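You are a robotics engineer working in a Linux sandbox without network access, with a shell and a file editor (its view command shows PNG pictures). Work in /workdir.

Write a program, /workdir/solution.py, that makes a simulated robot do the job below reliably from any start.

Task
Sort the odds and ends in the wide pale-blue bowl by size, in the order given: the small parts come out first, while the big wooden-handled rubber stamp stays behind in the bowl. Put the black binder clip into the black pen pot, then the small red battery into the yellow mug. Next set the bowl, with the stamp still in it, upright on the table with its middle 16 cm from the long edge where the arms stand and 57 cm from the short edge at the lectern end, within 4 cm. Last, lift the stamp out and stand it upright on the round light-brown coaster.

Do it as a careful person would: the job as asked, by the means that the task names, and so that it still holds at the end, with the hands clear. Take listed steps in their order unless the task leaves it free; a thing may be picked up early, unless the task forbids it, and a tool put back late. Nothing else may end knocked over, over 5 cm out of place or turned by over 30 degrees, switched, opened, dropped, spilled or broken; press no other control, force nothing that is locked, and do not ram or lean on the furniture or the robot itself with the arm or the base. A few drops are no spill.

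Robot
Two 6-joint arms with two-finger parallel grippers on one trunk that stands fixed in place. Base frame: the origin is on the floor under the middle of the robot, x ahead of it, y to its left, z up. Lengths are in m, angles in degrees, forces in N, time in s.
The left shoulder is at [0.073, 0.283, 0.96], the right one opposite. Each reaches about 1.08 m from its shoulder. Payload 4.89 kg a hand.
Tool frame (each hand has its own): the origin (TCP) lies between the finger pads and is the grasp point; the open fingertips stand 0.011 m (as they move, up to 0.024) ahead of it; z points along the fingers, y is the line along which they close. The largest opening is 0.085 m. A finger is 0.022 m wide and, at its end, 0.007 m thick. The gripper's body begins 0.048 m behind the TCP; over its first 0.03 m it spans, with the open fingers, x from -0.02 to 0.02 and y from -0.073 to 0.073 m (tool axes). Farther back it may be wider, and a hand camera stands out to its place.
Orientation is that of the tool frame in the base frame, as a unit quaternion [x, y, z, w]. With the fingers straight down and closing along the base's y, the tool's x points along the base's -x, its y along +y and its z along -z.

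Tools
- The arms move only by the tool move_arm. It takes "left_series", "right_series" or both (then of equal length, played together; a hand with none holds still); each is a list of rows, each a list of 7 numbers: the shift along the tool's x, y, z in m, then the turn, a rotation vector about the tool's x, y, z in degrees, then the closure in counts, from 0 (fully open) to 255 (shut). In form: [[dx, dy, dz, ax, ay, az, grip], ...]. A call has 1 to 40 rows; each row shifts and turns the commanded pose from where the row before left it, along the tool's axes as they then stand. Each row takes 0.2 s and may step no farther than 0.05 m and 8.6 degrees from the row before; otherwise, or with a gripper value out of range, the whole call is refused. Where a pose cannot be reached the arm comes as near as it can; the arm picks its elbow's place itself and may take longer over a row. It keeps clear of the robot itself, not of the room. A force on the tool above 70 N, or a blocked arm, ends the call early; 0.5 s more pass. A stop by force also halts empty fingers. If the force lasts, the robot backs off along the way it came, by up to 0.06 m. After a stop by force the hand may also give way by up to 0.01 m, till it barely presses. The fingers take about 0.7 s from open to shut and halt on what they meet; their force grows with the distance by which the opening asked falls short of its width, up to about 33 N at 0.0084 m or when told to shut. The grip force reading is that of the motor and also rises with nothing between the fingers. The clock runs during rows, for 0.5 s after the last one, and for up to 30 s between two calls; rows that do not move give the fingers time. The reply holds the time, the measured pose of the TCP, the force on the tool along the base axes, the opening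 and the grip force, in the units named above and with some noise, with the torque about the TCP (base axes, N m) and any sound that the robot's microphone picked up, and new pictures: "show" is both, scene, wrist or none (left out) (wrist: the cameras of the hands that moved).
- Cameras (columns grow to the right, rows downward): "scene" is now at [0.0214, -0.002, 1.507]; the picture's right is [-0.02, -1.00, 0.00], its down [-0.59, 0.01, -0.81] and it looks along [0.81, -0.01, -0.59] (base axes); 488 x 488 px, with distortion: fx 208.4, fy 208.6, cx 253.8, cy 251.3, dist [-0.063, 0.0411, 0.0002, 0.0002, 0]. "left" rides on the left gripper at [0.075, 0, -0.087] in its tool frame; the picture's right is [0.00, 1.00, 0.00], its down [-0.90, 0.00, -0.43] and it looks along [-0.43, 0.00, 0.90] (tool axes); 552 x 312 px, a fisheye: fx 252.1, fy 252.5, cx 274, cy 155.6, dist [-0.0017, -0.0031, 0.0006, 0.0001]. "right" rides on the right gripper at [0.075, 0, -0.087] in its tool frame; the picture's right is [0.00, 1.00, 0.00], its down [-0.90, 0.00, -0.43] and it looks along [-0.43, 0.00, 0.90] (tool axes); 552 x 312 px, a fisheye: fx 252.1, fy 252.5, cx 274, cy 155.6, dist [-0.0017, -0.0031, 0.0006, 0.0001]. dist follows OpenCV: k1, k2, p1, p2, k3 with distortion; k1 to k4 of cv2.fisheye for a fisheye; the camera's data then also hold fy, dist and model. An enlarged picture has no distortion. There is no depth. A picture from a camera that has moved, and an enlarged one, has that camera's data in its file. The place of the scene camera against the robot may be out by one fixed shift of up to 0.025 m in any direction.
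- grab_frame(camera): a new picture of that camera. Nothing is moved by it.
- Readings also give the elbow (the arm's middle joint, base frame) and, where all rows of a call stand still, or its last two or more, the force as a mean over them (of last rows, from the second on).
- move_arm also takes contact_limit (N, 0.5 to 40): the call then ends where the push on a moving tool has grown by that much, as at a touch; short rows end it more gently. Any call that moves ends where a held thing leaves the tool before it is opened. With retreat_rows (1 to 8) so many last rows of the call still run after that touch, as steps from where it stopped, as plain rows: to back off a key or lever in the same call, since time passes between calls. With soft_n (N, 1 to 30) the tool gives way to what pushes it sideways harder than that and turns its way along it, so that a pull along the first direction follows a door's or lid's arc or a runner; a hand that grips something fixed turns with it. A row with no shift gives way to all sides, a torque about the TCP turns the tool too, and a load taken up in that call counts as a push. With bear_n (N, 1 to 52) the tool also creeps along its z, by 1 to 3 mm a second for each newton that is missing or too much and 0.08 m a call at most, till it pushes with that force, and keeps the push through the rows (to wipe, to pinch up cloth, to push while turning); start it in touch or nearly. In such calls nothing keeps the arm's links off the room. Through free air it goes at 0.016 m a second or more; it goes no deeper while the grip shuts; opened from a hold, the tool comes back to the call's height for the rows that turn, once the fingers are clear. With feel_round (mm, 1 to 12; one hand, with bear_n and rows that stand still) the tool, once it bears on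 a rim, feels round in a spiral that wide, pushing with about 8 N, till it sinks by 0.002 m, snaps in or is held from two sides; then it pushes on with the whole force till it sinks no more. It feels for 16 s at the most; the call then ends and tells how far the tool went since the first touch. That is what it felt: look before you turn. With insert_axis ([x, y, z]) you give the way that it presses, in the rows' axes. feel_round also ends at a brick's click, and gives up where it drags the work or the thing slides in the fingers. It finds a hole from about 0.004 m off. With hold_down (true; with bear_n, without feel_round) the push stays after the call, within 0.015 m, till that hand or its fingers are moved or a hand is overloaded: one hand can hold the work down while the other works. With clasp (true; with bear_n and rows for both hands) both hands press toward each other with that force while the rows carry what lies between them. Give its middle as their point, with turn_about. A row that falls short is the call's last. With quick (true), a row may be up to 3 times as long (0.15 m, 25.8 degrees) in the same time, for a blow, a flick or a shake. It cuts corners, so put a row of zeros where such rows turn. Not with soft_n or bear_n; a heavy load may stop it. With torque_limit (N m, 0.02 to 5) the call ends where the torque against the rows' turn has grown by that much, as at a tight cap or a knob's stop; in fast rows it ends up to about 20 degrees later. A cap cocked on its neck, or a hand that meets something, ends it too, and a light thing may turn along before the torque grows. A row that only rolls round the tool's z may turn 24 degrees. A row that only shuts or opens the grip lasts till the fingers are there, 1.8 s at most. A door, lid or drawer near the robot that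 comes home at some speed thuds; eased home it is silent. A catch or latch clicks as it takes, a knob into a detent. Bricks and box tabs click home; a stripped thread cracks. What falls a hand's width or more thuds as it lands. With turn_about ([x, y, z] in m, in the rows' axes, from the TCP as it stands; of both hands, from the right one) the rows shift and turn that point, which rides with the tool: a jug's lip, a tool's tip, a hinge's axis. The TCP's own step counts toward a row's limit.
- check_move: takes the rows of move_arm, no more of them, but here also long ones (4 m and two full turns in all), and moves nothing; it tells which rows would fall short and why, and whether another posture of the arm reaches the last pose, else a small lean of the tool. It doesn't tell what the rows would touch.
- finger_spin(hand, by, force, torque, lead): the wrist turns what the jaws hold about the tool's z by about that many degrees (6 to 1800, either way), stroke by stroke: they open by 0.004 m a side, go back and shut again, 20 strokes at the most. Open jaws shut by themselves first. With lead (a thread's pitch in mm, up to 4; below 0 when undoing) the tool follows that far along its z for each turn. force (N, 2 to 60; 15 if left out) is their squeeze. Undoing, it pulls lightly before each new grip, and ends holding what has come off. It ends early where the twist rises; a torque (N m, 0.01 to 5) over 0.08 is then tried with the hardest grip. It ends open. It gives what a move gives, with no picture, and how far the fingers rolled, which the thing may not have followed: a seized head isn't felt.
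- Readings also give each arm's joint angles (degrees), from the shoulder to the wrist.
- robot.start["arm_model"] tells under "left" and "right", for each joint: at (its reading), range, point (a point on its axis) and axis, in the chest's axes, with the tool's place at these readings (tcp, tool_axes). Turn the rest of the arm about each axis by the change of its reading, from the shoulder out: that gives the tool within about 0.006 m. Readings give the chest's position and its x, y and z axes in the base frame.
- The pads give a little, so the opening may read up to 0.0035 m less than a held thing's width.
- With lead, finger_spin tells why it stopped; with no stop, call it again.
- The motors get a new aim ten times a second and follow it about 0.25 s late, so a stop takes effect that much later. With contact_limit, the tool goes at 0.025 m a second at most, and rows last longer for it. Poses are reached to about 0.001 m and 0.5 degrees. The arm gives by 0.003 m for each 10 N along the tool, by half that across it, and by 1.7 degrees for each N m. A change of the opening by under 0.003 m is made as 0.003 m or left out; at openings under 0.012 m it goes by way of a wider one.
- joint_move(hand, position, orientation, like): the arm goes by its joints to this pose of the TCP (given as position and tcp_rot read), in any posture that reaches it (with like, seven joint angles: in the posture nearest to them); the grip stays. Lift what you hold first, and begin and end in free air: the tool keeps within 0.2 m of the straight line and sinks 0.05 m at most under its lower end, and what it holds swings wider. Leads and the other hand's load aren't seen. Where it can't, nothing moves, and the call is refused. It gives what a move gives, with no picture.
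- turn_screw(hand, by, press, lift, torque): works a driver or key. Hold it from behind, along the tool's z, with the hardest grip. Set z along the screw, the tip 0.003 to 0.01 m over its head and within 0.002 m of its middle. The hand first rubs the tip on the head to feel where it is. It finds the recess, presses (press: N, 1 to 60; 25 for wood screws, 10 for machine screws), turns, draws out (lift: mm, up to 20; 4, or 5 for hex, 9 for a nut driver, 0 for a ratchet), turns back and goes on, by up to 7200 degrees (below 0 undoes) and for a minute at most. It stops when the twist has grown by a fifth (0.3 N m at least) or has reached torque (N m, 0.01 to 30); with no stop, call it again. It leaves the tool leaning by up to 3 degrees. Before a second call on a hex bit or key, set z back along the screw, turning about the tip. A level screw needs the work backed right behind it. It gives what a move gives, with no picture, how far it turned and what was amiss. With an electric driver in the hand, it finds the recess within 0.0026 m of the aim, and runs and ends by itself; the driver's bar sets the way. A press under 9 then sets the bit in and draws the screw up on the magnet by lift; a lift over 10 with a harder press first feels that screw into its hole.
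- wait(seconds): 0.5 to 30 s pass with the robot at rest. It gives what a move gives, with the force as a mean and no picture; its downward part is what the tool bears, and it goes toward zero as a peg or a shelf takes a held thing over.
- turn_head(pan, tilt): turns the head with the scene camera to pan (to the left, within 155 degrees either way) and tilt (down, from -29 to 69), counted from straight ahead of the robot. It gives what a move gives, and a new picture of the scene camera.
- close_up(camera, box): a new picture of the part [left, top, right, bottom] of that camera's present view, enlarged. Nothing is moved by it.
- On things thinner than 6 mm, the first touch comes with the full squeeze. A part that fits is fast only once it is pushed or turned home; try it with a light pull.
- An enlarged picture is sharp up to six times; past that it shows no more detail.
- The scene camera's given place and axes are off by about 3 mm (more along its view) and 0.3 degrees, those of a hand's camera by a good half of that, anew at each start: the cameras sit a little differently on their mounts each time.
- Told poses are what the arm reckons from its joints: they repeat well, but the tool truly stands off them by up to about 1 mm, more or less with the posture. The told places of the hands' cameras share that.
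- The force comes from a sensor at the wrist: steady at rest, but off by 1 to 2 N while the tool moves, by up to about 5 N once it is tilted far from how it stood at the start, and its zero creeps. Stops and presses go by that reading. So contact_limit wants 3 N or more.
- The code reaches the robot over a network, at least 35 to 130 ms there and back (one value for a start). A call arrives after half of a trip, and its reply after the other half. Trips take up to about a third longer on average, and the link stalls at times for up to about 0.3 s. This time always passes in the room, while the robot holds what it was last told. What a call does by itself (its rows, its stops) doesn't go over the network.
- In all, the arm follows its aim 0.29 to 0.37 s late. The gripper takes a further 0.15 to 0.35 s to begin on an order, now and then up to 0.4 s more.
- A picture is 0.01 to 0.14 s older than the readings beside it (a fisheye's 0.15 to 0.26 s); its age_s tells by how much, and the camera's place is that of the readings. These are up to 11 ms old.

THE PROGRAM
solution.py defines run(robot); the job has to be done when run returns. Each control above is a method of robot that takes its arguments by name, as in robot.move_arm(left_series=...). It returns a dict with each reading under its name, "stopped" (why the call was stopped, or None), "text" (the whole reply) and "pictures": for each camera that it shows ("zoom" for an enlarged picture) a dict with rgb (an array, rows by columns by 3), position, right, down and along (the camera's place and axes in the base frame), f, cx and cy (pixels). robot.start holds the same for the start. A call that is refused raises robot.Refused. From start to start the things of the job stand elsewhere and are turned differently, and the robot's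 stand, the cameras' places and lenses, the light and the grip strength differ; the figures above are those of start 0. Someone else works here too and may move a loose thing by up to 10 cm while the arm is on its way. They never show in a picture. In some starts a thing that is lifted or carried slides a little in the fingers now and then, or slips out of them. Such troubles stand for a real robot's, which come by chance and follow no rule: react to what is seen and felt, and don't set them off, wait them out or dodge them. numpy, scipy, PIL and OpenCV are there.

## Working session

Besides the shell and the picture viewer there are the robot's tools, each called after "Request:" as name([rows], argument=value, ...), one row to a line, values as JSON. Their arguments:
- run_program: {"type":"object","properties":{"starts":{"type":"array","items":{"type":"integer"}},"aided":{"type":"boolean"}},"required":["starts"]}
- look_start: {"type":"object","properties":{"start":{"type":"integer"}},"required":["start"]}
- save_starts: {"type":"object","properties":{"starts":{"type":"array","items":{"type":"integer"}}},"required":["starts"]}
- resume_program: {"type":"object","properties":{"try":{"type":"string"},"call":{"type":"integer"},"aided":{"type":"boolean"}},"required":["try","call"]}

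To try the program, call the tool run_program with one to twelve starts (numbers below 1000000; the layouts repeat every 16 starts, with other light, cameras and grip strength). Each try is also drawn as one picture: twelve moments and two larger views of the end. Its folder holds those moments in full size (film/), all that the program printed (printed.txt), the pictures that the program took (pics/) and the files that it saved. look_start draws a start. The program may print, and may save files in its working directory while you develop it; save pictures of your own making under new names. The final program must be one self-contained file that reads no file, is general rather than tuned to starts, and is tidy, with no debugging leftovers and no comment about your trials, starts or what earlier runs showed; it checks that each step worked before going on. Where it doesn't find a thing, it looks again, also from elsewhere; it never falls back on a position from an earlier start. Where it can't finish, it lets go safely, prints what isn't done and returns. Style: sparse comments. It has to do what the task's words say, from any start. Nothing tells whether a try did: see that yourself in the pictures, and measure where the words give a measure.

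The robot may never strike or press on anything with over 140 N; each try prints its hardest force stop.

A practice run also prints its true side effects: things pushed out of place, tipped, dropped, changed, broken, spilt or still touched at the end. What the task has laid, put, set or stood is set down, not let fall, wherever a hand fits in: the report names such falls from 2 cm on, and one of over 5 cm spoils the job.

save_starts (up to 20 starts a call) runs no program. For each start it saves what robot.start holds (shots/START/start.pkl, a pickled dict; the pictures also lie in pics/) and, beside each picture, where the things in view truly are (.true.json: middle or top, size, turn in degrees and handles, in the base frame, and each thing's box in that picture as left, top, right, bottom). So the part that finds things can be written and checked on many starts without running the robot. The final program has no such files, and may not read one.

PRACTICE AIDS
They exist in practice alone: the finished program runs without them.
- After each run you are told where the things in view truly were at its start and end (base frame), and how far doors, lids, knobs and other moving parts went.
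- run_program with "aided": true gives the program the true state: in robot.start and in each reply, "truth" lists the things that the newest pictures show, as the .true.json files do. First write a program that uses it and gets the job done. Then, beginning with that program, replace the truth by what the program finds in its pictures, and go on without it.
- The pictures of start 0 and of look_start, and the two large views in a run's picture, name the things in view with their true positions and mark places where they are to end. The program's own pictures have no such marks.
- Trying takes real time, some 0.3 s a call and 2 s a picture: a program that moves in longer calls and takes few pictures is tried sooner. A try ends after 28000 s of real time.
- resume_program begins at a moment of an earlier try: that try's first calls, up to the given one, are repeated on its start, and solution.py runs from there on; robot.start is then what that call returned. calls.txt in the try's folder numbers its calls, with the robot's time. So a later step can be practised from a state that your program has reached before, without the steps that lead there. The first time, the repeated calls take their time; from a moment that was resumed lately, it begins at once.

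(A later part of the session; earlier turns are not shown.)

```bash
cd /workdir; cat src/e_scout.py
```

```text
# ---------------------------------------------------------------- finding things

class Stuck(Exception):
    """The job cannot go on."""


STRAY = {"clip": 0.2, "battery": 0.65, "stamp": 0.4}  # how far from where it was last known a thing can have got


class Scout:
    """Keeps track of where things are, by taking the hands' cameras to them."""

    def __init__(self, robot, arms):
        self.arms, self.eyes = arms, Eyes(robot, arms)
        self.things, self.table, self.unseen = {}, None, set(SOLID)

    def obstacles(self, hand):
        load = self.arms.load[hand]
        return without(self.things, load.name, *self.within(load.name)) if load else self.things

    def is_in(self, name, vessel):
        return (name in self.things and vessel in self.things
                and apart(middle_of(name, self.things[name]), self.things[vessel].p) < ROUND[vessel].radius - 0.004)

    def within(self, vessel):
        return [name for name in SOLID if vessel in ROUND and self.is_in(name, vessel)]

    def put(self, name, pose):
        for inside in self.within(name):
            self.things[inside] = compose(compose(pose, inverse(self.things[name])), self.things[inside])
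        self.things[name] = pose

    def park(self, hand):
        return self.arms.travel(hand, Pose(PARKING * [1, SIDE[hand], 1], DOWN), self.obstacles(hand))

    def go(self, hand, pose, heights=(HEADROOM, 0.2), step=0.04):
        for other in SIDE.keys() - {hand}:
            self.park(other)
        return self.arms.travel(hand, pose, self.obstacles(hand), heights, step)

    def look(self, hand, target, distance, radius, **wishes):
        """A picture of the target by that hand, or by the other if it is out of reach and nothing is held."""
        for hand in [hand] if self.arms.load[hand] else sorted(SIDE, key=lambda other: other != hand):
            pose = plan_view(hand, self.arms.pose(hand), self.obstacles(hand), target, distance, self.arms.balls(hand), **wishes)
            if pose is not None:
                self.go(hand, pose)
                return self.eyes.from_hand(hand, target, radius)
        return None

    def look_again(self, first, target, radius, **wishes):
        other = self.look(first.hand, target, 0.22, radius, unlike=[unit(target - first.position)], **wishes)
        return [first, other] if other else [first]

    def on_top(self, points, margin=0.0):
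        x, y = np.moveaxis(apply(inverse(self.table), points)[..., :2], -1, 0)
        return (x > margin) & (x < TABLE_DEPTH - margin) & (y < -margin)

    def top_only(self, picture, place, radius):
        around = disc(on_table(place), radius, 0.01)
        return picture.masked(around[self.on_top(around, -0.005)], keep=True)

    def sweep(self, hand, first, reach=np.inf):
        """Wide views of the table, outward from the first place."""
        x, y = grid(np.arange(0.1, 0.6, 0.2), np.arange(-1.5, -0.05, 0.2))
        places = apply(self.table, np.column_stack([x, y, 0 * x]))
        places = places[apart(places, first) < reach + 0.08]
        for place in [on_table(first), *places[np.argsort(apart(places, first))]]:
            picture = self.look(hand if self.arms.load[hand] else nearer_hand(place), place, 0.34, 0.2)
            if picture:
                yield picture, place

    def survey(self):
        for hand in SIDE:
            self.park(hand)
        self.find_table()
        self.park("left")
        targets = [apply(self.table, np.array([[0.3, y, 0]]))[0] for y in (-0.35, -0.75, -1.15)]
        pictures = self.eyes.from_head(targets, 0.33)
        for name in ("bowl", "mug", "pot", "coaster", "tall glass", "glass"):
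            fits = [fit_round(name, picture, target, 0.4, self.on_top) for picture, target in zip(pictures, targets)]
            fits = [fit for fit in fits if credible(name, fit)]
            if fits:
                pose = self.things[name] = max(fits, key=merit).pose
                pictures = [picture.masked(apply(pose, LOOKS[name].lines.at * 1.08)) for picture in pictures]

    def find_table(self):
        """Measures the table's near corner at the lectern end, which is to the robot's left."""
        for xy in ((0.62, 0.76), (0.62, 0.6), (0.5, 0.9), (0.75, 0.9), (0.45, 0.65)):
            corner = self.look("left", on_table(xy), 0.42, 0.32)
            fit = fit_table([corner], on_table(xy)) if corner else None
            if credible("table", fit):
                edge = self.look("left", apply(fit.pose, np.array([[0.03, -FROM_SHORT_EDGE, 0]]))[0], 0.42, 0.32)
                fit = refine(LOOKS["table"], [corner, edge] if edge else [corner], single(fit.pose), 0.008, RESTS, 0.001)
                if credible("table", fit):
                    self.table = fit.pose
                    return
        raise Stuck("the corner of the table is not to be seen")

    def notice(self, name, picture, middle, radius):
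        fit = fit_round(name, self.clear_view(name, picture), middle, radius, self.on_top) if picture else None
        if credible(name, fit):
            self.put(name, self.things.get(name, fit.pose)._replace(p=fit.pose.p))
        return credible(name, fit)

    def clear_view(self, name, picture):
        if name == "coaster":
            for other in self.things.keys() & {"bowl", "pot", "mug"}:
                picture = picture.masked(apply(self.things[other], LOOKS[other].lines.at))
        return picture

    def find_round(self, hand, name):
        """Returns a close picture from above, with the thing in its middle."""
        def close_look():
            for _ in range(3):
                aim = self.things[name].p
                picture = self.look(hand, aim + 0.6 * ROUND[name].height * Z, 0.22, ROUND[name].radius + 0.035)
                if not self.notice(name, picture, aim, 0.11):
                    break
                at = self.things[name].p
                if apart(at, aim) < 0.025:
                    self.things[name] = Pose(at, handle_turn(picture, at) if name == "mug" else UPRIGHT)
                    return picture
            return None

        picture = close_look() if name in self.things else None
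        if picture:
            return picture
        for wide, place in self.sweep(hand, self.things[name].p if name in self.things else self.arms.pose(hand).p):
            picture = self.notice(name, wide, place, 0.2) and close_look()
            if picture:
                return picture
        raise Stuck(f"the {name} is not to be seen")

    def look_into_bowl(self, hand, wanted):
        """Finds the bowl and, of the wanted things, those that are in it."""
        for _ in range(3):
            above = self.find_round(hand, "bowl")
            bowl, fresh = self.things["bowl"], self.eyes.error[above.hand] is None
            pictures = self.look_again(above, bowl.p + 0.03 * Z, 0.1, reverse=fresh)
            if fresh and len(pictures) == 2 and pictures[1].hand == above.hand:
                self.eyes.calibrate(above.hand, pictures, bowl)
            fits = [refine(LOOKS["bowl"], [picture], single(bowl), 0.004, SLIDES) for picture in pictures]
            if credible("bowl", fits[-1]) and apart(fits[0].pose.p, fits[-1].pose.p) < 0.008:
                break
        self.put("bowl", Pose(np.mean([fit.pose.p for fit in fits], 0), UPRIGHT))
        rim = self.things["bowl"].p + ring(ROUND["bowl"].inner, ROUND["bowl"].height, 24)
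        inside, found = [picture.masked(rim, keep=True) for picture in pictures], []
        for name in sorted(wanted, reverse=True):
            fit = fit_small(name, pictures if name == "stamp" else inside, self.things, self.things["bowl"].p, 0.066)
            if credible(name, fit):
                self.things[name] = fit.pose
                self.unseen.discard(name)
                found.append(name)
                if name == "stamp":
                    inside = [picture.behind(placed(fit.pose, thing_balls(name))) for picture in inside]
        return found

    def look_into(self, hand, name, vessel):
        """Whether the thing is in the pot or the mug: it shows as sharp edges on the plain floor, or by its red."""
        picture, shape = self.find_round(hand, vessel), ROUND[vessel]
        at = self.things[vessel].p
        mouth = picture.masked(at + ring(shape.inner - 0.003, shape.height, 24), keep=True)
        floor = mouth.masked(at + ring(shape.inner - 0.007, shape.floor, 24), keep=True)
        pixel = norm(at - picture.position) / picture.f / MM
        edges = floor.free[norm(picture.edges) > 0.85].sum() * pixel
        red = (mouth.free * picture.colours["red"]).sum() * pixel ** 2
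        there = edges > 100 or (name == "battery" and red > 25)
        if there:
            self.things[name] = pick_out(lying(name, on_table(at, shape.floor)[None], UPRIGHT[None]), 0)
        return there

    def look_at(self, hand, name, place):
        """Whether the thing lies or stands in the open near this place."""
        for _ in range(2):
            above = self.look(hand, place + 0.02 * Z, 0.22, 0.085)
            if not above:
                break
            pictures = [self.top_only(picture, place, 0.16) for picture in self.look_again(above, place + 0.02 * Z, 0.085)]
            fit = fit_small(name, pictures, self.things, place, 0.055)
            seen = on_table(middle_of(name, fit.pose))
            if credible(name, fit) and apart(seen, place) < 0.04:
                self.things[name] = fit.pose
                return True
            if not credible(name, fit, 0.75) or apart(seen, place) < 0.02:
                break
            place = seen
        return False

    def find_small(self, hand, name):
        """Looks where the thing was last known to be, and from there outward."""
        if name not in self.things:
            self.things[name] = self.things.get("bowl", self.arms.pose(hand))
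        last = on_table(middle_of(name, self.things[name]))
        others = sorted({*self.within("bowl"), *self.unseen} - {name})

        def in_vessel(vessel):
            if vessel == "bowl":
                return name in self.look_into_bowl(hand, [name, *others])
            if vessel == "coaster":
                self.find_round(hand, vessel)
                return self.look_at(hand, name, self.things[vessel].p)
            return self.look_into(hand, name, vessel)

        def possible(points):
            return self.on_top(points) & (apart(points, last) < STRAY[name])

        homes = [vessel for vessel in (TARGET[name], "bowl") if vessel in self.things]
        near = [vessel for vessel in homes if apart(last, self.things[vessel].p) < ROUND[vessel].radius + 0.04]
        del self.things[name]
        if any(in_vessel(vessel) for vessel in near):
            return
        for n, (picture, place) in enumerate(self.sweep(hand, last, STRAY[name])):
            for spot in spots_like(name, self.top_only(picture, place, 0.28), self.things, place, 0.18, possible):
                if self.look_at(picture.hand, name, spot):
                    return
            if n == 0 and any(in_vessel(vessel) for vessel in homes):
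                return
        raise Stuck(f"the {name} is not to be seen")
```

```bash
cd /workdir; cat src/f_job.py; cat src/dev_log.py src/dev_drop.py src/dev_fault.py
```

```text
# ---------------------------------------------------------------- the job

STEPS = {"clip": "the binder clip is not in the pen pot", "battery": "the battery is not in the mug",
         "bowl": "the bowl is not in its place", "stamp": "the stamp does not stand on the coaster"}
DETOUR = {"pot": "bowl", "mug": "bowl", "coaster": "spare"}
CARRY_HEIGHTS = {"clip": (0.12, 0.17), "battery": (0.12, 0.17),
                 "bowl": (0.03, 0.06, 0.125, 0.17), "stamp": (0.028, 0.05, 0.08, 0.12, 0.17)}
LIFT = {"bowl": 0.03, "stamp": 0.03}
YAWS = turn(Z, np.arange(0, 360, 10.0))
TRIES = 9


class Job:
    def __init__(self, robot):
        self.arms = Arms(robot)
        self.scout = Scout(robot, self.arms)
        self.things = self.scout.things
        self.finished, self.missed = set(), []
        self.grasp = self.way_out = self.doubted = self.spare = None

    def work(self):
        self.scout.survey()
        for name in [*STEPS, "bowl"]:
            self.see_to(name)
            if name == "battery":
                self.spare = self.things["bowl"].p

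    def see_to(self, name):
        """Looks, and acts, until the thing is seen to be where it belongs."""
        if name not in self.finished:
            self.look_ahead(name)
        self.finished.discard(name)
        for attempt in range(TRIES + 1):
            self.locate(name)
            strayed = name == "bowl" and "stamp" not in self.finished and not self.scout.is_in("stamp", "bowl")
            if self.in_place(name) and not strayed:
                self.finished.add(name)
                return
            if attempt == TRIES:
                raise Stuck(f"the {name} could not be moved")
            if name == "stamp" and not self.in_place("bowl"):
                self.see_to("bowl")
            elif strayed:
                self.bring("stamp", "bowl")
            else:
                self.bring(name, TARGET[name])

    def goal(self):
        return apply(self.scout.table, np.array([[FROM_LONG_EDGE, -FROM_SHORT_EDGE, 0]]))[0]

    def in_place(self, name):
        pose = self.things[name]
        if name == "bowl":
            return apart(pose.p, self.goal()) < 0.028
        if name == "stamp":
            return angle(pose.R[:, 2], Z) < 10 and apart(pose.p, self.things["coaster"].p) < 0.022
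        return self.scout.is_in(name, TARGET[name])

    def hand_for(self, name):
        ends = [self.things[n].p for n in (name if name in self.things else "bowl", TARGET[name]) if n in self.things]
        return nearer_hand(np.mean(ends if len(ends) == 2 else [*ends, self.goal()], 0))

    def look_ahead(self, name):
        if name == "bowl":
            picture = self.scout.look(self.hand_for(name), self.goal(), 0.34, 0.22)
            for other in self.things.keys() & set(TARGET.values()):
                self.scout.notice(other, picture, self.things[other].p, 0.11)
        else:
            self.scout.find_round(self.hand_for(name), TARGET[name])

    def locate(self, name):
        hand = self.hand_for(name)
        if name != "bowl":
            self.scout.find_small(hand, name)
        elif "stamp" in self.finished:
            self.scout.find_round(hand, name)
        else:
            inside = self.scout.is_in("stamp", "bowl")
            self.scout.find_small(hand, "stamp")
            if not inside:
                self.scout.find_round(hand, name)

    def aim(self, name, target):
        if target in ("pot", "mug"):
            return Aim(target, None, 0, 0)
        if target == "table":
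            poses = spread(disc(self.goal(), 0.02, 0.01), UPRIGHT[None])
            return Aim(target, poses, 250 * apart(poses.p, self.goal()), 0.03)
        if target == "spare":
            return self.righting
        floor = on_table(self.things[target].p, ROUND[target].floor)
        if target == "coaster":
            return Aim(target, spread(floor[None], YAWS), 0, 0.025)
        poses = lying(name, disc(floor, 0.025, 0.025), resting(name))
        return Aim(target, poses, angle(poses.R[..., 2], Z) / 30, 0.09)

    @cached_property
    def righting(self):
        """A fallen stamp is stood up where the bowl was, or first laid there so that it can be."""
        upright = Aim("spare", spread(self.spare[None], YAWS), 0, 0.04)
        laid = lying("stamp", self.spare[None], resting("stamp")[::2])
        laid = pick_out(laid, laid.R[:, 2, 2] < 0.5)
        onward = [self.choose("stamp", upright, {**self.things, "stamp": pose})[0] for pose in map(Pose, *laid)]
        poses = Pose(*map(np.concatenate, zip(upright.poses, laid, Pose(laid.p, laid.R @ turn(Z, 180.0)))))
        return Aim("spare", poses, np.concatenate([np.zeros(len(YAWS)), 13 - np.array(onward * 2)]), 0.04)

    def choose(self, name, aim, things):
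        """The grasp that is best both for taking the thing and for putting it down, after its score."""
        best, first = (-np.inf, None), self.hand_for(name)
        strange = apart(things[name].p, self.spare) if aim.target == "spare" else 0  # unknown things may stand near
        for hand in sorted(SIDE, key=lambda other: other != first):
            for grasp in plan_grasps(hand, name, things, pinches(name, things[name]), 500 if aim.poses else 6, self.missed):
                if aim.poses and grasp.score + BEST_PLACE - np.min(aim.costs) <= best[0]:
                    break
                place = plan_placing(name, grasp, compose(inverse(grasp.pose), things[name]), things, aim)
                if place:
                    risk = 2 * (hand != first) + strange * max(angle(grasp.pose.R[:, 2], -Z) - 15, 0) / 2
                    risk += Rotation.from_matrix(grasp.pose.R.T @ place.pose.R).magnitude() / 3
                    best = max(best, (grasp.score + place.score - risk, grasp), key=lambda choice: choice[0])
        return best

    def plan(self, name, target):
        """The aim and the grasp; what lies awkwardly is first put where it can be taken anew."""
        fallen = target == "coaster" and angle(self.things[name].R[:, 2], Z) > 20
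        aim = self.aim(name, "spare" if fallen else target)
        _, grasp = self.choose(name, aim, self.things)
        if aim.target in DETOUR and (not grasp or grasp.score < 0):
            detour = self.aim(name, DETOUR[aim.target])
            _, other = self.choose(name, detour, self.things)
            if other and (not grasp or other.score > grasp.score + 3):
                return detour, other
        return aim, grasp

    def way_to_free(self, name, grasp):
        """A nudge, if a small thing lies too close to a wall or to the stamp to be taken well."""
        misses = sum(norm(pose.p - self.things[name].p) < 0.04 for pose in self.missed)
        if name in ("bowl", "stamp") or (grasp and grasp.score > 1 + 2 * misses):
            return None
        movable = [name, "stamp"] if {name, "stamp"} <= set(self.scout.within("bowl")) else [name]
        options = [nudge for thing in movable for nudge in nudges(thing, self.things, self.scout.on_top, self.missed)]
        nudge = plan_nudge(self.hand_for(name), name, self.things, options)
        return nudge if nudge and (not grasp or nudge.score > grasp.score - 2 * misses) else None

    def bring(self, name, target):
        aim, grasp = self.plan(name, target)
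        nudge = self.way_to_free(name, grasp)
        self.grasp = nudge.press if nudge else grasp
        try:
            if nudge:
                (self.move_aside if nudge.name == "stamp" else self.push)(nudge)
            elif grasp:
                self.take(name, grasp, 0.078 if name == "stamp" and self.scout.is_in(name, "bowl") else LIFT.get(name))
                self.deliver(name, aim, grasp)
        except Lost as lost:
            self.fell(*lost.args)
        except Setback:
            pass
        self.back_off()

    def fell(self, name, pose):
        self.scout.put(name, Pose(on_table(pose.p), UPRIGHT if name == "bowl" else pose.R))

    def unmoved(self, hand, names):
        """Whether the hand, from where it is, sees the things where they were."""
        first = names[0]
        picture = self.scout.eyes.from_hand(hand, middle_of(first, self.things[first]), 0.1)
        for name in names:
            pose = self.things[name]
            fit = refine(LOOKS[name], [self.scout.clear_view(name, picture)], single(pose), 0.004, SLIDES)
            there = credible(name, fit, 0.7) if name in SOLID else fit.outline > 0.32
            if not there or apart(fit.pose.p, pose.p) > (0.003 if name in SOLID else 0.005):
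                return False
        return True

    def approach(self, name, grasp):
        hand, pose = grasp.hand, self.things[name]
        self.arms.open(hand, grasp.gap)
        if not self.scout.go(hand, grasp.hover):
            self.missed.append(grasp.pose)
            raise Setback
        hidden = self.doubted is not None and norm(self.doubted.p - pose.p) < 0.002
        witnesses = (["bowl"] if self.scout.is_in(name, "bowl") else []) + ([] if hidden else [name])
        if witnesses and not self.unmoved(hand, witnesses):
            self.doubted = pose
            raise Setback
        self.way_out = grasp.hover

    def move_aside(self, nudge):
        """Shifts the stamp within the bowl, just clear of its floor."""
        grasp, self.missed = nudge.press, []
        self.take(nudge.name, grasp, nudge.lift)
        there = shifted(grasp.pose, nudge.shift)
        self.arms.feel(grasp.hand, shifted(there, nudge.lift * Z))
        self.set_down(grasp, there)

    def push(self, nudge):
        arms, name, press, hand = self.arms, nudge.name, nudge.press, nudge.press.hand
        self.approach(name, press)
        self.missed = [press.pose]
        arms.feel(hand, shifted(press.pose, 0.006 * press.pose.R[:, 2]), 3.0)
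        if norm(arms.pose(hand).p - press.pose.p) < 0.01:
            arms.follow(hand, [shifted(arms.pose(hand), nudge.lift * Z)])
            arms.feel(hand, shifted(arms.pose(hand), nudge.shift + 0.004 * unit(nudge.shift)), 8.0)
            moved = (arms.pose(hand).p - press.pose.p) * [1, 1, 0]
            self.things[name], self.way_out = shifted(self.things[name], moved), shifted(press.hover, moved)

    def take(self, name, grasp, lift):
        arms, hand, pose = self.arms, grasp.hand, self.things[name]
        self.approach(name, grasp)
        arms.feel(hand, grasp.pose)
        if norm(arms.pose(hand).p - grasp.pose.p) < 0.003:
            arms.shut(hand, grasp.width)
            if max(0.0015, 0.8 * grasp.width - 0.003) < arms.gap(hand) < grasp.width + 0.004:
                arms.load[hand] = Load(name, compose(inverse(arms.pose(hand)), pose), arms.gap(hand))
                arms.follow(hand, [shifted(grasp.pose, lift * Z) if lift else grasp.hover], 0.02)
                self.way_out = None
                return
        self.missed.append(grasp.pose)
        raise Setback

    def carry(self, hand, goal):
        """Slowly and no higher than need be: past the bowl's rim, the stamp comes down to the table at once."""
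        name, held, _ = self.arms.load[hand]
        here, bowl, heights = self.arms.pose(hand), self.things["bowl"].p, CARRY_HEIGHTS[name]
        stamp, things = compose(here, held), self.scout.obstacles(hand)
        leaving = name == "stamp" and stamp.R[2, 2] > 0.9 and apart(here.p, bowl) < 0.08 and apart(goal.p, bowl) > 0.2
        for veer in (0.0, 20.0, -20.0, 40.0, -40.0) if leaving else ():
            outside = on_table(bowl + 0.145 * turn(Z, veer) @ unit(on_table(goal.p) - bowl), heights[0])
            low = shifted(here, outside - stamp.p)
            room = min(clearance(low, self.arms.balls(hand), things), wrist_clearance(hand, low, things))
            if room > 0.018 and posture(hand, low).slack > 0:
                self.scout.go(hand, low, heights[2:], 0.022)
                break
        return self.scout.go(hand, goal, heights, 0.022)

    def deliver(self, name, aim, grasp):
        hand, target = grasp.hand, aim.target
        sure = target not in ROUND
        for _ in range(4):
            place = plan_placing(name, grasp, self.arms.load[hand].held, self.things, aim)
            if not place or not self.carry(hand, place.hover):
                return
            if sure or self.unmoved(hand, [target]):
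                if self.set_down(grasp, place.pose) if aim.poses else self.insert(grasp, place):
                    return
                self.arms.follow(hand, [place.hover], 0.02)
            if target in ROUND:
                before = self.things[target]
                self.scout.find_round(hand, target)
                aim, sure = self.aim(name, target), apart(self.things[target].p, before.p) < 0.004

    def insert(self, grasp, place):
        self.way_out, self.grasp = place.hover, grasp._replace(gap=grasp.width + RELEASE)  # wider, the fingers would jam
        self.arms.feel(grasp.hand, place.pose, 3.0)
        if norm(self.arms.pose(grasp.hand).p - place.pose.p) > 0.012:
            return False
        self.release(grasp.hand, self.grasp.gap)
        return True

    def set_down(self, grasp, pose):
        """Lowers the thing until it is borne; it may hang lower in the fingers than it did."""
        arms, hand, name = self.arms, grasp.hand, self.arms.load[grasp.hand].name
        for _ in range(4):
            before = arms.pose(hand).p[2]
            touched = arms.feel(hand, shifted(pose, -0.012 * Z), 3.5)
            now = arms.pose(hand).p[2]
            if not touched or now < pose.p[2] + 0.004 or before - now < 0.002:
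                break
        if now > pose.p[2] + 0.034:
            return False
        self.way_out = withdrawn(name, arms.pose(hand), hand_balls(grasp.gap))
        self.release(hand, grasp.gap)
        return True

    def release(self, hand, gap):
        load = self.arms.load[hand]
        pose = compose(self.arms.pose(hand), load.held)
        self.arms.open(hand, gap)
        self.scout.put(load.name, Pose(on_table(pose.p), UPRIGHT) if load.name == "bowl" else pose)

    def back_off(self):
        """Puts back what is still held, and takes the hand out of the way."""
        if not self.grasp:
            return
        grasp, hand = self.grasp, self.grasp.hand
        if self.arms.load[hand]:
            try:
                self.carry(hand, shifted(grasp.pose, 0.03 * Z))
                self.set_down(grasp, grasp.pose)
            except Lost as lost:
                self.fell(*lost.args)
        if self.arms.grip[hand] == SHUT:
            self.arms.open(hand, grasp.gap)
        if self.way_out:
            self.arms.follow(hand, [self.way_out], 0.02)
        self.arms.open(hand, WIDE_OPEN)
        self.grasp = self.way_out = None


def run(robot):
    job = Job(robot)
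    try:
        job.work()
    except (Stuck, robot.Refused) as trouble:
        print(f"Stopped: {trouble}.")
        job.back_off()
    for hand in SIDE:
        job.scout.park(hand)
    left = [text for name, text in STEPS.items() if name not in job.finished]
    print("Not done: " + "; ".join(left) + "." if left else "All done.")
import pickle as _pickle, time as _time, builtins as _b
_out = []
def _log(*a):
    if not _out: _out.append(open('out.txt', 'w'))
    _b.print(*a, file=_out[0], flush=True)
def _r(v, k=1e3, n=1): return np.round(np.asarray(v, float) * k, n).tolist()
class _Spy:
    def __init__(self, robot):
        self._r = robot; self.Refused = robot.Refused; self.start = robot.start; self._n = 0; self.tag = ''; self.t = 0
        self._f = open('log.pkl', 'wb'); self.truth = {}; self.job = None; self._keep('start', {}, robot.start)
    def _keep(self, name, kw, r):
        short = {'binder clip':'clip','pen pot':'pot','rechargeable cell':'battery','rinsing bowl':'bowl','rubber stamp':'stamp','water glass':'glass','meeting table':'table'}
        self.t = r.get('t', self.t)
        for t in r.get('truth') or []:
            n = short.get(t['name'], t['name'])
            if 'centre' in t and n in self.truth and np.linalg.norm(np.subtract(self.truth[n]['centre'], t['centre'])) > .003:
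                _log('   ~ truth', n, self.truth[n]['centre'], '->', t['centre'], t.get('yaw'), t.get('tilt'), 'call', self._n)
            self.truth[n] = t
        if r.get('stopped'): _log('   ~ stopped', self._n, r['stopped'][:110])
        for l in r.get('text', '').split('\n'):
            if 'sound' in l or 'heard' in l or 'out of reach' in l: _log('   ~', self._n, l[:160])
        _pickle.dump(dict(n=self._n, call=name, kw=kw, tag=self.tag, reply={k: v for k, v in r.items() if k != 'pictures'},
                          pics={c: {k: v for k, v in p.items() if k != 'rgb'} | {'png': cv2.imencode('.png', p['rgb'])[1]} for c, p in (r.get('pictures') or {}).items()},
                          truth=dict(self.truth), things={k: tuple(v) for k, v in self.job.things.items()} if self.job else {},
                          error=dict(self.job.scout.eyes.error) if self.job else {}), self._f); self._f.flush()
    def __getattr__(self, name):
        def call(**kw):
            r = getattr(self._r, name)(**kw); self._n += 1; self._keep(name, kw, r); return r
        return call
_spy = []
def _err(name, pose):
    t = _spy[0].truth.get(name)
    if not t: return ''
    if name == 'table': return 'rel top %s yaw %.1f' % (_r((pose.p - t['top'])[:2]), np.degrees(np.arctan2(pose.R[1, 0], pose.R[0, 0])))
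    c = np.array(t['centre']); p = apply(pose, np.array([{'clip': [0, .0145, 0], 'stamp': [0, 0, .0385]}.get(name, [0, 0, 0.])]))[0]
    if name == 'mug': c = c - .0185 * heading(t['yaw'])
    return 'err %s' % _r((p - c)[:3 if name in SOLID else 2])
_credible = credible
def credible(name, fit, share=1.0):
    ok = _credible(name, fit, share)
    line = (name, 'none') if fit is None else (name, 'ok ' if ok else 'NO ', '%.2f %.2f' % fit[1:], _r(fit.pose.p, 1, 3), 'tilt %.0f' % angle(fit.pose.R[:, 2], Z) if name in SOLID else '', _err(name, fit.pose))
    if line != getattr(credible, 'last', None): _log('      ', _spy[0]._n, *line)
    credible.last = line
    return ok
def _wrap(cls, name, show=lambda r: ''):
    f = getattr(cls, name)
    def g(self, *a, **k):
        text = name + ' ' + ' '.join(x for x in a if isinstance(x, str)); old = _spy[0].tag; _spy[0].tag = text
        _log('%5.1f #%d' % (_spy[0].t, _spy[0]._n), text); t0 = _time.process_time()
        try: r = f(self, *a, **k)
        except Exception as e:
            _log('   !!', text, type(e).__name__, e if isinstance(e, Stuck) else ''); raise
        finally: _spy[0].tag = old
        s = show(r) if show(r) else ''
        if s: _log('    ->', text, s, 'cpu %.1f' % (_time.process_time() - t0))
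        return r
    setattr(cls, name, g)
for _n in ('find_table', 'find_round', 'look_into_bowl', 'look_into', 'look_at', 'survey'): _wrap(Scout, _n)
for _n in ('take', 'push', 'move_aside', 'deliver', 'back_off', 'look_ahead', 'fell'): _wrap(Job, _n)
for _n in ('unmoved', 'insert', 'set_down'): _wrap(Job, _n, lambda r: '' if r else 'FALSE')
_choose = Job.choose
def _choose2(self, name, aim, things):
    t0 = _time.process_time(); s, g = _choose(self, name, aim, things)
    if things is self.things: _log('    -> choose', name, aim.target, 'NONE' if g is None else '%s score %.1f/%.1f at %s z %s w %.3f' % (g.hand, g.score, s, _r(g.pose.p, 1, 3), _r(g.pose.R[:, 2], 1, 2), g.width), 'cpu %.1f' % (_time.process_time() - t0))
    return s, g
Job.choose = _choose2
_free = Job.way_to_free
def _free2(self, name, grasp):
    t0 = _time.process_time(); d = _free(self, name, grasp)
    if d: _log('    -> choose drag', d.name, d.press.hand, 'score %.1f/%.1f' % (d.press.score, d.score), 'z', _r(d.press.pose.R[:, 2], 1, 2), 'by', _r(d.shift), 'lift', d.lift, 'cpu %.1f' % (_time.process_time() - t0))
    return d
Job.way_to_free = _free2
_cal = Eyes.calibrate
def _calibrate(self, hand, *a):
    _cal(self, hand, *a); _log('    calibrated', hand, None if self.error[hand] is None else _r(self.error[hand]))
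Eyes.calibrate = _calibrate
_shut = Arms.shut
def _shut2(self, hand, width):
    _shut(self, hand, width); _log('    shut', self.gap(hand))
Arms.shut = _shut2
_init = Job.__init__
def _init2(self, robot):
    _init(self, robot); robot.job = self
Job.__init__ = _init2
_run = run
def run(robot):
    _spy[:] = [_Spy(robot)]; _out.clear(); t0 = _time.process_time()
    try: _run(_spy[0])
    finally: _log('end t', _spy[0].t, 'calls', _spy[0]._n, 'cpu %.0f' % (_time.process_time() - t0))
_SALT = 1; _OVER = 'bowl'
_fault = {}
_deliver = Job.deliver
def _deliver2(self, name, aim, grasp):
    rng = _fault['rng']; hand = grasp.hand; arms = self.arms
    if name in _fault['drops'] and aim.target == TARGET[name]:
        _fault['drops'].remove(name); load = arms.load[hand]
        over = _OVER if _OVER != 'target' else TARGET[name]
        r = .06 * np.sqrt(rng.uniform()) if over == 'bowl' else rng.uniform(.045, .07)
        for _ in range(30):
            spot = on_table(self.things[over].p + heading(rng.uniform(0, 360)) * r, .125 if over == 'bowl' else .15)
            goal = Pose(spot, turn(Z, rng.uniform(-90, 90)) @ DOWN)
            if posture(hand, goal).slack > .005: break
        self.scout.go(hand, goal, (0.11, .17))
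        _log('   FAULT drop', name, _r(spot))
        arms.state = arms.robot.move_arm(**{hand + '_series': [[0] * 6 + [int(SHUT * (1 - (load.gap + .012) / WIDE_OPEN))]] * 4}); arms.load[hand] = None
        raise Lost(name, compose(arms.pose(hand), load.held))
    return _deliver(self, name, aim, grasp)
Job.deliver = _deliver2
def _work(self):
    seed = int(abs(self.arms.robot.start['pictures']['scene']['position'][0]) * 1e5 + self.arms.robot.start['pictures']['scene']['f'] * 10) + _SALT
    _fault.update(rng=np.random.default_rng(seed), drops=['clip', 'clip', 'battery', 'battery'])
    self.scout.survey(); self.see_to('clip'); self.see_to('battery')
Job.work = _work
TRIES = 11
_DROPS = ['clip', 'battery', 'bowl', 'stamp']; _SHIFTS = []; _SALT = 2
_fault = {}
_send = Arms.send
def _send2(self, hand, rows, **options):
    load = self.load[hand]; rng = _fault['rng']
    if load and load.name in _fault['drops'] and _spy[0].tag.startswith('deliver') and not options and len(rows) > 6:
        k = int(rng.integers(3, len(rows) - 2)); _fault['drops'].remove(load.name)
        wide = int(SHUT * (1 - (load.gap + (0.03 if load.name == 'bowl' else 0.012)) / WIDE_OPEN))
        _log('   FAULT drop', load.name, k, len(rows))
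        self.state = self.robot.move_arm(**{hand + '_series': rows[:k - 2] + [r[:6] + [wide] for r in rows[k - 2:k + 1]] + [[0] * 6 + [wide]] * 2})
        self.load[hand] = None
        raise Lost(load.name, compose(self.pose(hand), load.held))
    return _send(self, hand, rows, **options)
Arms.send = _send2
_plan = Job.plan
def _plan2(self, name, target):
    for n in (name, target):
        if n in _fault['shifts']:
            _fault['shifts'].remove(n); rng = _fault['rng']
            by = heading(rng.uniform(0, 360)) * (rng.uniform(.03, .1) if n in ROUND else rng.uniform(.005, .03))
            _log('   FAULT shift', n, _r(by)); self.scout.put(n, shifted(self.things[n], by)); break
    return _plan(self, name, target)
Job.plan = _plan2
_run2 = run
def run(robot):
    seed = int(abs(robot.start['pictures']['scene']['position'][0]) * 1e5 + robot.start['pictures']['scene']['f'] * 10) + _SALT
    _fault.update(rng=np.random.default_rng(seed), drops=list(_DROPS), shifts=list(_SHIFTS))
    _run2(robot)
```

```bash
cd /workdir; cat t26.py; cat vis.py; cat t8.py; cat t23.py; cat mkset.py; cat reg.py; ls sets runs
```

```text
from t8 import *
import sys
ims=[]
for a in sys.argv[1:]:
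    run,n=a.split(':'); L,(P,)=pics(run,[int(n)]); T={k:Pose(*v) for k,v in L[int(n)]['things'].items()}
    ims.append(draw(P,{k:v for k,v in T.items() if k in('bowl','clip')},k=2))
mont(ims,'v/m.png',3,560)
import time
from data import *
from mont import mont
for f in ['a_head','b_geom','c_vision','c_match','d_plan']: exec(open(f'/workdir/src/{f}.py').read())
from tplan import things_of
np.set_printoptions(precision=1,suppress=True,linewidth=160)
def armpose(rec,hand): 
    r=rec['reply']; return Pose(np.array(r[hand+'_position']),Rotation.from_quat(r[hand+'_tcp_rot']).as_matrix())
def picture(L,rec):
    cam=rec['kw']['camera']; hid=()
    if cam!='scene':
        for q in L[:rec['n']+1][::-1]:
            if cam+'_position' in q['reply']: break
        b=hand_balls(q['reply'][cam+'_finger_gap']); b=b[b[:,0]<.05]; hid=np.column_stack([apply(armpose(q,cam),b[:,:3]),b[:,3]])
    return Picture(pic(rec)).behind(hid,.002)
def draw(P,things,im=None,k=2,col=(0,255,0)):
    if im is None: im=cv2.resize((P.rgb*(.6+.4*P.free[...,None]))[...,::-1].astype(np.uint8),None,fx=k,fy=k,interpolation=cv2.INTER_CUBIC)
    for n,pose in things.items():
        l=LOOKS[n].lines; v=(P.position-pose.p)@pose.R-l.at; a,b=dot(v,l.left)>0,dot(v,l.right)>0
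        vis=np.choose(l.kind,[a!=b,a|b,a&b,a|True])
        for u in P.project(apply(pose,l.at[vis])): cv2.circle(im,tuple(int(x) for x in ((u+.5)*k-.5)*8),8,col,-1,cv2.LINE_AA,3)
    return im
def edgeim(P):
    m=np.clip(norm(P.edges),0,1); return (np.dstack([m,m,m])*255).astype(np.uint8)
from vis import *
def pics(run,ns):
    L=load(glob.glob(f'runs/{run}')[0]); out=[]
    for n in ns:
        r=L[n]; P=picture(L,r); cam=r['kw']['camera']; e=r['error'].get(cam)
        if e is not None: P.position+=armpose(next(q for q in L[:n+1][::-1] if cam+'_position' in q['reply']),cam).R@e
        out.append(P)
    return L,out
if __name__=='__main__':
    L,A=pics('012_start23',[133,135]); print(L[135]['truth']['stamp'], [ (r['reply']['left_position']) for r in (L[126],L[127])])
    fa=search(LOOKS['stamp'],A,lying('stamp',disc(on_table([.84,.39]),.04,.005),np.array([turn(Z,y)@turn(X,90.) for y in np.arange(0,360,15.)])),0.004,RESTS,12); print(fa)
    M,B=pics('012_start22',[157,159]); print(M[159]['truth']['stamp'], [ (r['reply']['left_position']) for r in (M[101],M[102])])
    turns=np.array([turn(Z,y)@turn(Y,105.) for y in np.arange(0,360,15.)])
    fb=search(LOOKS['stamp'],B,lying('stamp',disc(on_table([1.09,.2]),.05,.005),turns),.004,FREE,12); print(fb, angle(fb.pose.R[:,2],Z))
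    ims=[]
    for Ps,f in((A,fa),(B,fb)):
        for P in Ps:
            im=draw(P,{'stamp':f.pose},k=3); c=(P.project(middle_of('stamp',f.pose))*3).astype(int); im=cv2.copyMakeBorder(im,400,400,400,400,0)
            ims.append(im[c[1]+400-360:c[1]+400+360,c[0]+400-360:c[0]+400+360])
    mont(ims,'v/m.png',2,720)
import glob,re,sys,numpy as np
name=sys.argv[1]; rows=[]
for d in sorted(glob.glob('runs/01[3-9]*')+glob.glob('runs/0[2-9]*')):
    try: L=open(d+'/out.txt').read().split('\n')
    except: continue
    tag=None; first=False
    for l in L:
        m=re.match(r'\s*[\d.]+ #\d+ (\w+)',l)
        if m:
            if m[1] in('look_at','look_into_bowl'): tag=m[1]; first=True
            elif m[1]!='find_round': first=False
            continue
        m=re.match(r'\s+(\d+) %s (ok|NO)\s+([\d.-]+) ([\d.]+) .*tilt (\d+) err \[(.*)\]'%name,l)
        if m and first:
            first=False; e=np.array(eval(m[6])); rows.append((tag,np.linalg.norm(e[:2])<(25 if int(m[5])>20 else 8),float(m[3]),float(m[4]),int(m[5]),d[5:],m[1],e))
for tag in('look_into_bowl','look_at'):
  for true in(True,False):
    R=[r for r in rows if r[0]==tag and r[1]==true]
    print(tag,true,len(R))
    R.sort(key=lambda r:(r[2] if true else -r[2]))
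    print('   ',' '.join('%.2f/%.2f%s'%(r[2],r[3],'t' if r[4]>20 else '') for r in R[:40]))
    if true:
        R.sort(key=lambda r:r[3]); print('    by colour',' '.join('%.2f/%.2f'%(r[2],r[3]) for r in R[:12]))
# mkset.py: cases for bowl / pot / mug checks from the logged runs -> sets/*.pkl (raw picture data)
from vis import *
import pickle,os,sys
os.makedirs('sets',exist_ok=True)
def raw(L,n):
    r=L[n]; cam=r['kw']['camera']; q=next(q for q in L[:n+1][::-1] if cam+'_position' in q['reply'])
    nxt=next((q for q in L[n+1:] if q['call']!='close_up'),L[-1])
    return dict(pic=r['pics']['zoom'],tool=tuple(armpose(q,cam)),gap=q['reply'][cam+'_finger_gap'],err=nxt['error'].get(cam),n=n),nxt
for d in sorted(glob.glob('runs/*')):
    name=os.path.basename(d)
    if name<'011' or os.path.exists(f'sets/{name}.pkl') or not os.path.exists(d+'/log.pkl'): continue
    L=load(d); cases=[]; prev=None
    for r in L[1:]:
        if r['call']!='close_up' or r['kw']['camera']=='scene': continue
        tag=r['tag'].split()
        if not tag: continue
        p,nxt=raw(L,r['n'])
        if tag[0]=='find_round' and tag[-1] in('pot','mug'): cases.append(dict(kind=tag[-1],pics=[p],things=nxt['things'],truth=r['truth']))
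        if tag[0]=='look_into_bowl' and prev: cases.append(dict(kind='bowl',pics=[prev,p],things=nxt['things'],truth=r['truth']))
        if tag[0]=='look_at' and prevtag[0]=='look_at': cases.append(dict(kind='open',name=tag[-1],pics=[prev,p],things=nxt['things'],truth=r['truth']))
        prev,prevtag=p,tag
    pickle.dump(cases,open(f'sets/{name}.pkl','wb')); print(name,len(cases))
from vis import *
import pickle,os,sys
def P_of(p):
    d=dict(p['pic']); d['rgb']=cv2.imdecode(d.pop('png'),1); tool=Pose(*p['tool']); b=hand_balls(p['gap'])
    P=Picture(d).behind(placed(tool,b),.002)
    if p['err'] is not None: P.position+=tool.R@p['err']
    return P
def cases(kind,pat='*',most=6):
    for f in sorted(glob.glob(f'sets/{pat}.pkl')):
        for c in [c for c in pickle.load(open(f,'rb')) if c['kind']==kind][:most]:
            c['id']=f"{os.path.basename(f)[:-4].replace('_start','/')}#{c['pics'][-1]['n']}"; c['things']={k:Pose(*v) for k,v in c['things'].items()}
            yield c
def centre(name,pose): return apply(pose,np.array([{'clip':[0,.0145,0],'stamp':[0,0,.0385]}.get(name,[0,0,0.])]))[0]
def inside(c,name,vessel):
    t=c['truth']
    return name in t and vessel in c['things'] and apart(np.array(t[name]['centre']),c['things'][vessel].p)<ROUND[vessel].radius and t[name]['centre'][2]<.82
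runs:
002_start0
003_start0
004_start0
005_start0
006_start0
007_start1
007_start2
007_start3
007_start4
007_start5
007_start6
008_start10
008_start11
008_start12
008_start13
008_start14
008_start15
008_start7
008_start8
008_start9
009_start0
010_start0
010_start11
010_start4
011_start0
011_start11
011_start4
012_start17
012_start18
012_start19
012_start21
012_start22
012_start23
012_start24
012_start25
012_start26
012_start28
012_start29
012_start30
013_start22
013_start23
013_start29
013_start4
014_start0
014_start1
014_start2
014_start3
014_start5
014_start6
015_start0
015_start1
015_start3
015_start6
015_start7
015_start8
016_start0
016_start10
016_start11
016_start12
016_start3
016_start9
017_start0
017_start3
018_start1
018_start13
018_start14
018_start2
018_start4
018_start5
019_start0

sets:
011_start0.pkl
011_start11.pkl
011_start4.pkl
012_start17.pkl
012_start18.pkl
012_start19.pkl
012_start21.pkl
012_start22.pkl
012_start23.pkl
012_start24.pkl
012_start25.pkl
012_start26.pkl
012_start28.pkl
012_start29.pkl
012_start30.pkl
013_start22.pkl
013_start23.pkl
013_start29.pkl
013_start4.pkl
014_start0.pkl
014_start1.pkl
014_start2.pkl
014_start3.pkl
014_start5.pkl
014_start6.pkl
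```

```bash
cd /workdir; python t26.py 019_start0:33 019_start0:35 019_start0:37 019_start0:39
```

```text
(no output)
```

View /workdir/v/m.png

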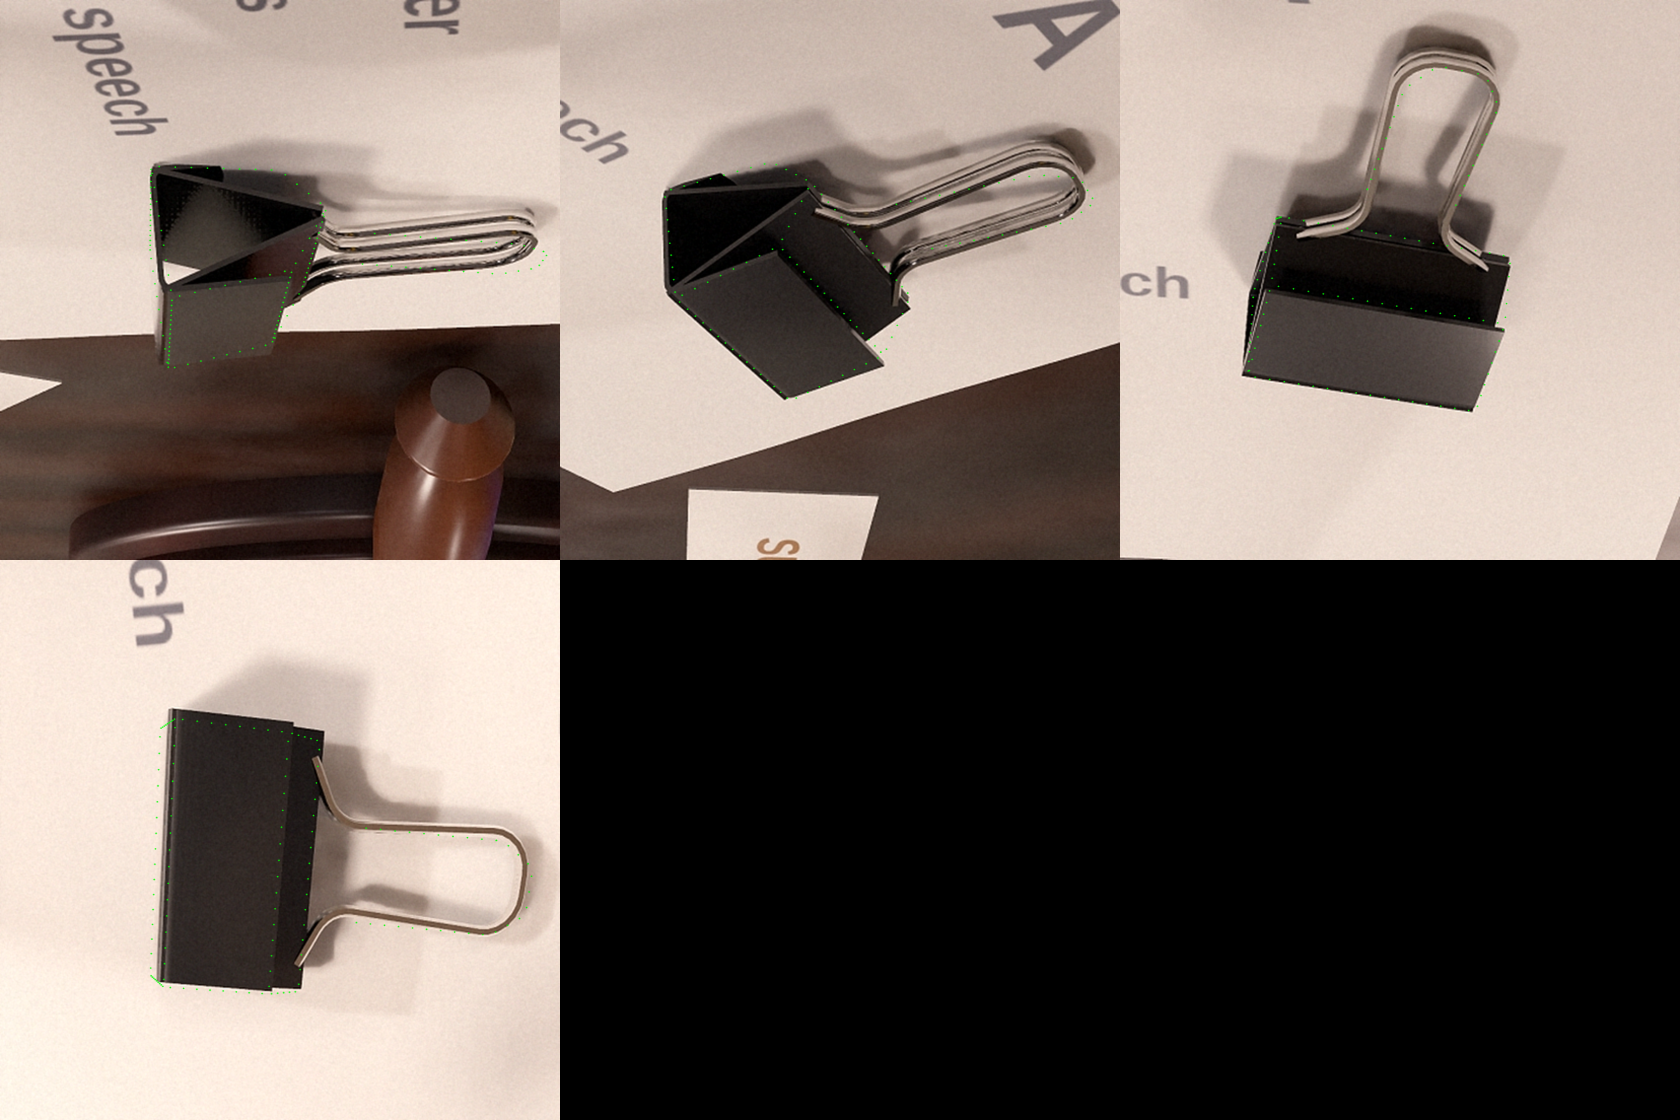

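```bash
cd /workdir; python mkset.py | tail -30; cat t18.py; echo ----; cat t20.py; cat data.py mont.py
```

```text
015_start0 37
015_start1 18
015_start3 18
015_start6 19
015_start7 18
015_start8 19
016_start0 76
016_start10 20
016_start11 17
016_start12 15
016_start3 16
016_start9 18
017_start0 3
017_start3 5
018_start1 13
018_start13 20
018_start14 15
018_start2 14
018_start4 13
018_start5 16
019_start0 6
from reg import *
import t18mod
part=int(sys.argv[1]); allc=list(cases('bowl',most=4))
for c in allc[part::2]:
    Ps=[P_of(p) for p in c['pics']]; things={k:v for k,v in c['things'].items() if k not in SOLID}
    fits=t18mod.fits(globals(),Ps,things)
    for name in SOLID:
        f=fits[name]; there=inside(c,name,'bowl'); err=1e3*norm(centre(name,f.pose)-c['truth'][name]['centre']) if name in c['truth'] else -1
        print(name,int(there),c['id'],'%.2f %.2f %.1f'%(f.outline,f.colour,err),flush=True)
----
from reg import *
for kind in ('pot','mug'):
  R=[]
  for c in cases(kind,most=3):
    P=P_of(c['pics'][0]); at=c['things'][kind].p; shape=ROUND[kind]
    f=match(LOOKS[kind],[P],single(c['things'][kind]),.0005)
    mouth=P.masked(at+ring(shape.inner-.003,shape.height,24),keep=True); mm=norm(at-P.position)/P.f*1e3
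    R.append((f.colour[0],(mouth.free*P.colours['red']).sum()*mm*mm))
  R=np.array(R); print(kind,np.sort(R[:,0]*100).round(),np.sort(R[:,1]).round())
for c in cases('open',most=3):
    Ps=[P_of(p) for p in c['pics']]; t=c['truth'].get(c['name']); 
    if c['name']!='clip': continue
    f=fit_small('clip',Ps,c['things'],np.array(t['centre']),.05); print(c['id'],f[1:],1e3*(centre('clip',f.pose)-t['centre']))
for run in sorted(glob.glob('runs/01[123]*')):
    L=load(run); r=[r for r in L[1:] if r['call']=='close_up' and r['kw']['camera']=='scene'][:3]; pot=next(q['things']['pot'] for q in L if 'pot' in q['things'])
    print('%.2f'%max(match(LOOKS['pot'],[picture(L,q)],single(Pose(*pot)),.001).colour[0] for q in r),end=' ')
import pickle,glob,cv2,numpy as np
def load(run):
    out=[]
    with open(f'{run}/log.pkl','rb') as f:
        while True:
            try: out.append(pickle.load(f))
            except EOFError: break
    return out
def pic(rec,c=None):
    p=dict(rec['pics'][c] if c else list(rec['pics'].values())[0]); p['rgb']=cv2.imdecode(p.pop('png'),1); return p
RUNS=sorted(glob.glob('/workdir/runs/00[678]_start*'),key=lambda r:int(r.split('start')[1]))
def tagged(L,tag): return [r for r in L[1:] if r['pics'] and r['tag']==tag and r['call'] in('close_up','grab_frame','turn_head')]
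import sys,cv2,numpy as np
def mont(fs,out,cols=3,w=552):
    ims=[cv2.imread(f) if isinstance(f,str) else f for f in fs]
    ims=[cv2.resize(i,(w,int(i.shape[0]*w/i.shape[1])),interpolation=cv2.INTER_AREA if i.shape[1]>w else cv2.INTER_CUBIC) for i in ims]
    for i,f in zip(ims,fs):
        if isinstance(f,str): cv2.putText(i,f.split('/')[-1][:-4],(3,12),0,.4,(0,255,0),1)
    rows=[]
    for k in range(0,len(ims),cols):
        r=ims[k:k+cols];h=max(i.shape[0] for i in r)
        r=[np.pad(i,((0,h-i.shape[0]),(0,0),(0,0))) for i in r]+[np.zeros((h,w,3),np.uint8)]*(cols-len(r))
        rows.append(np.hstack(r))
    cv2.imwrite(out,np.vstack(rows))
if __name__=='__main__': mont(sys.argv[3:],'/workdir/v/m.png',int(sys.argv[1]),int(sys.argv[2]))
```

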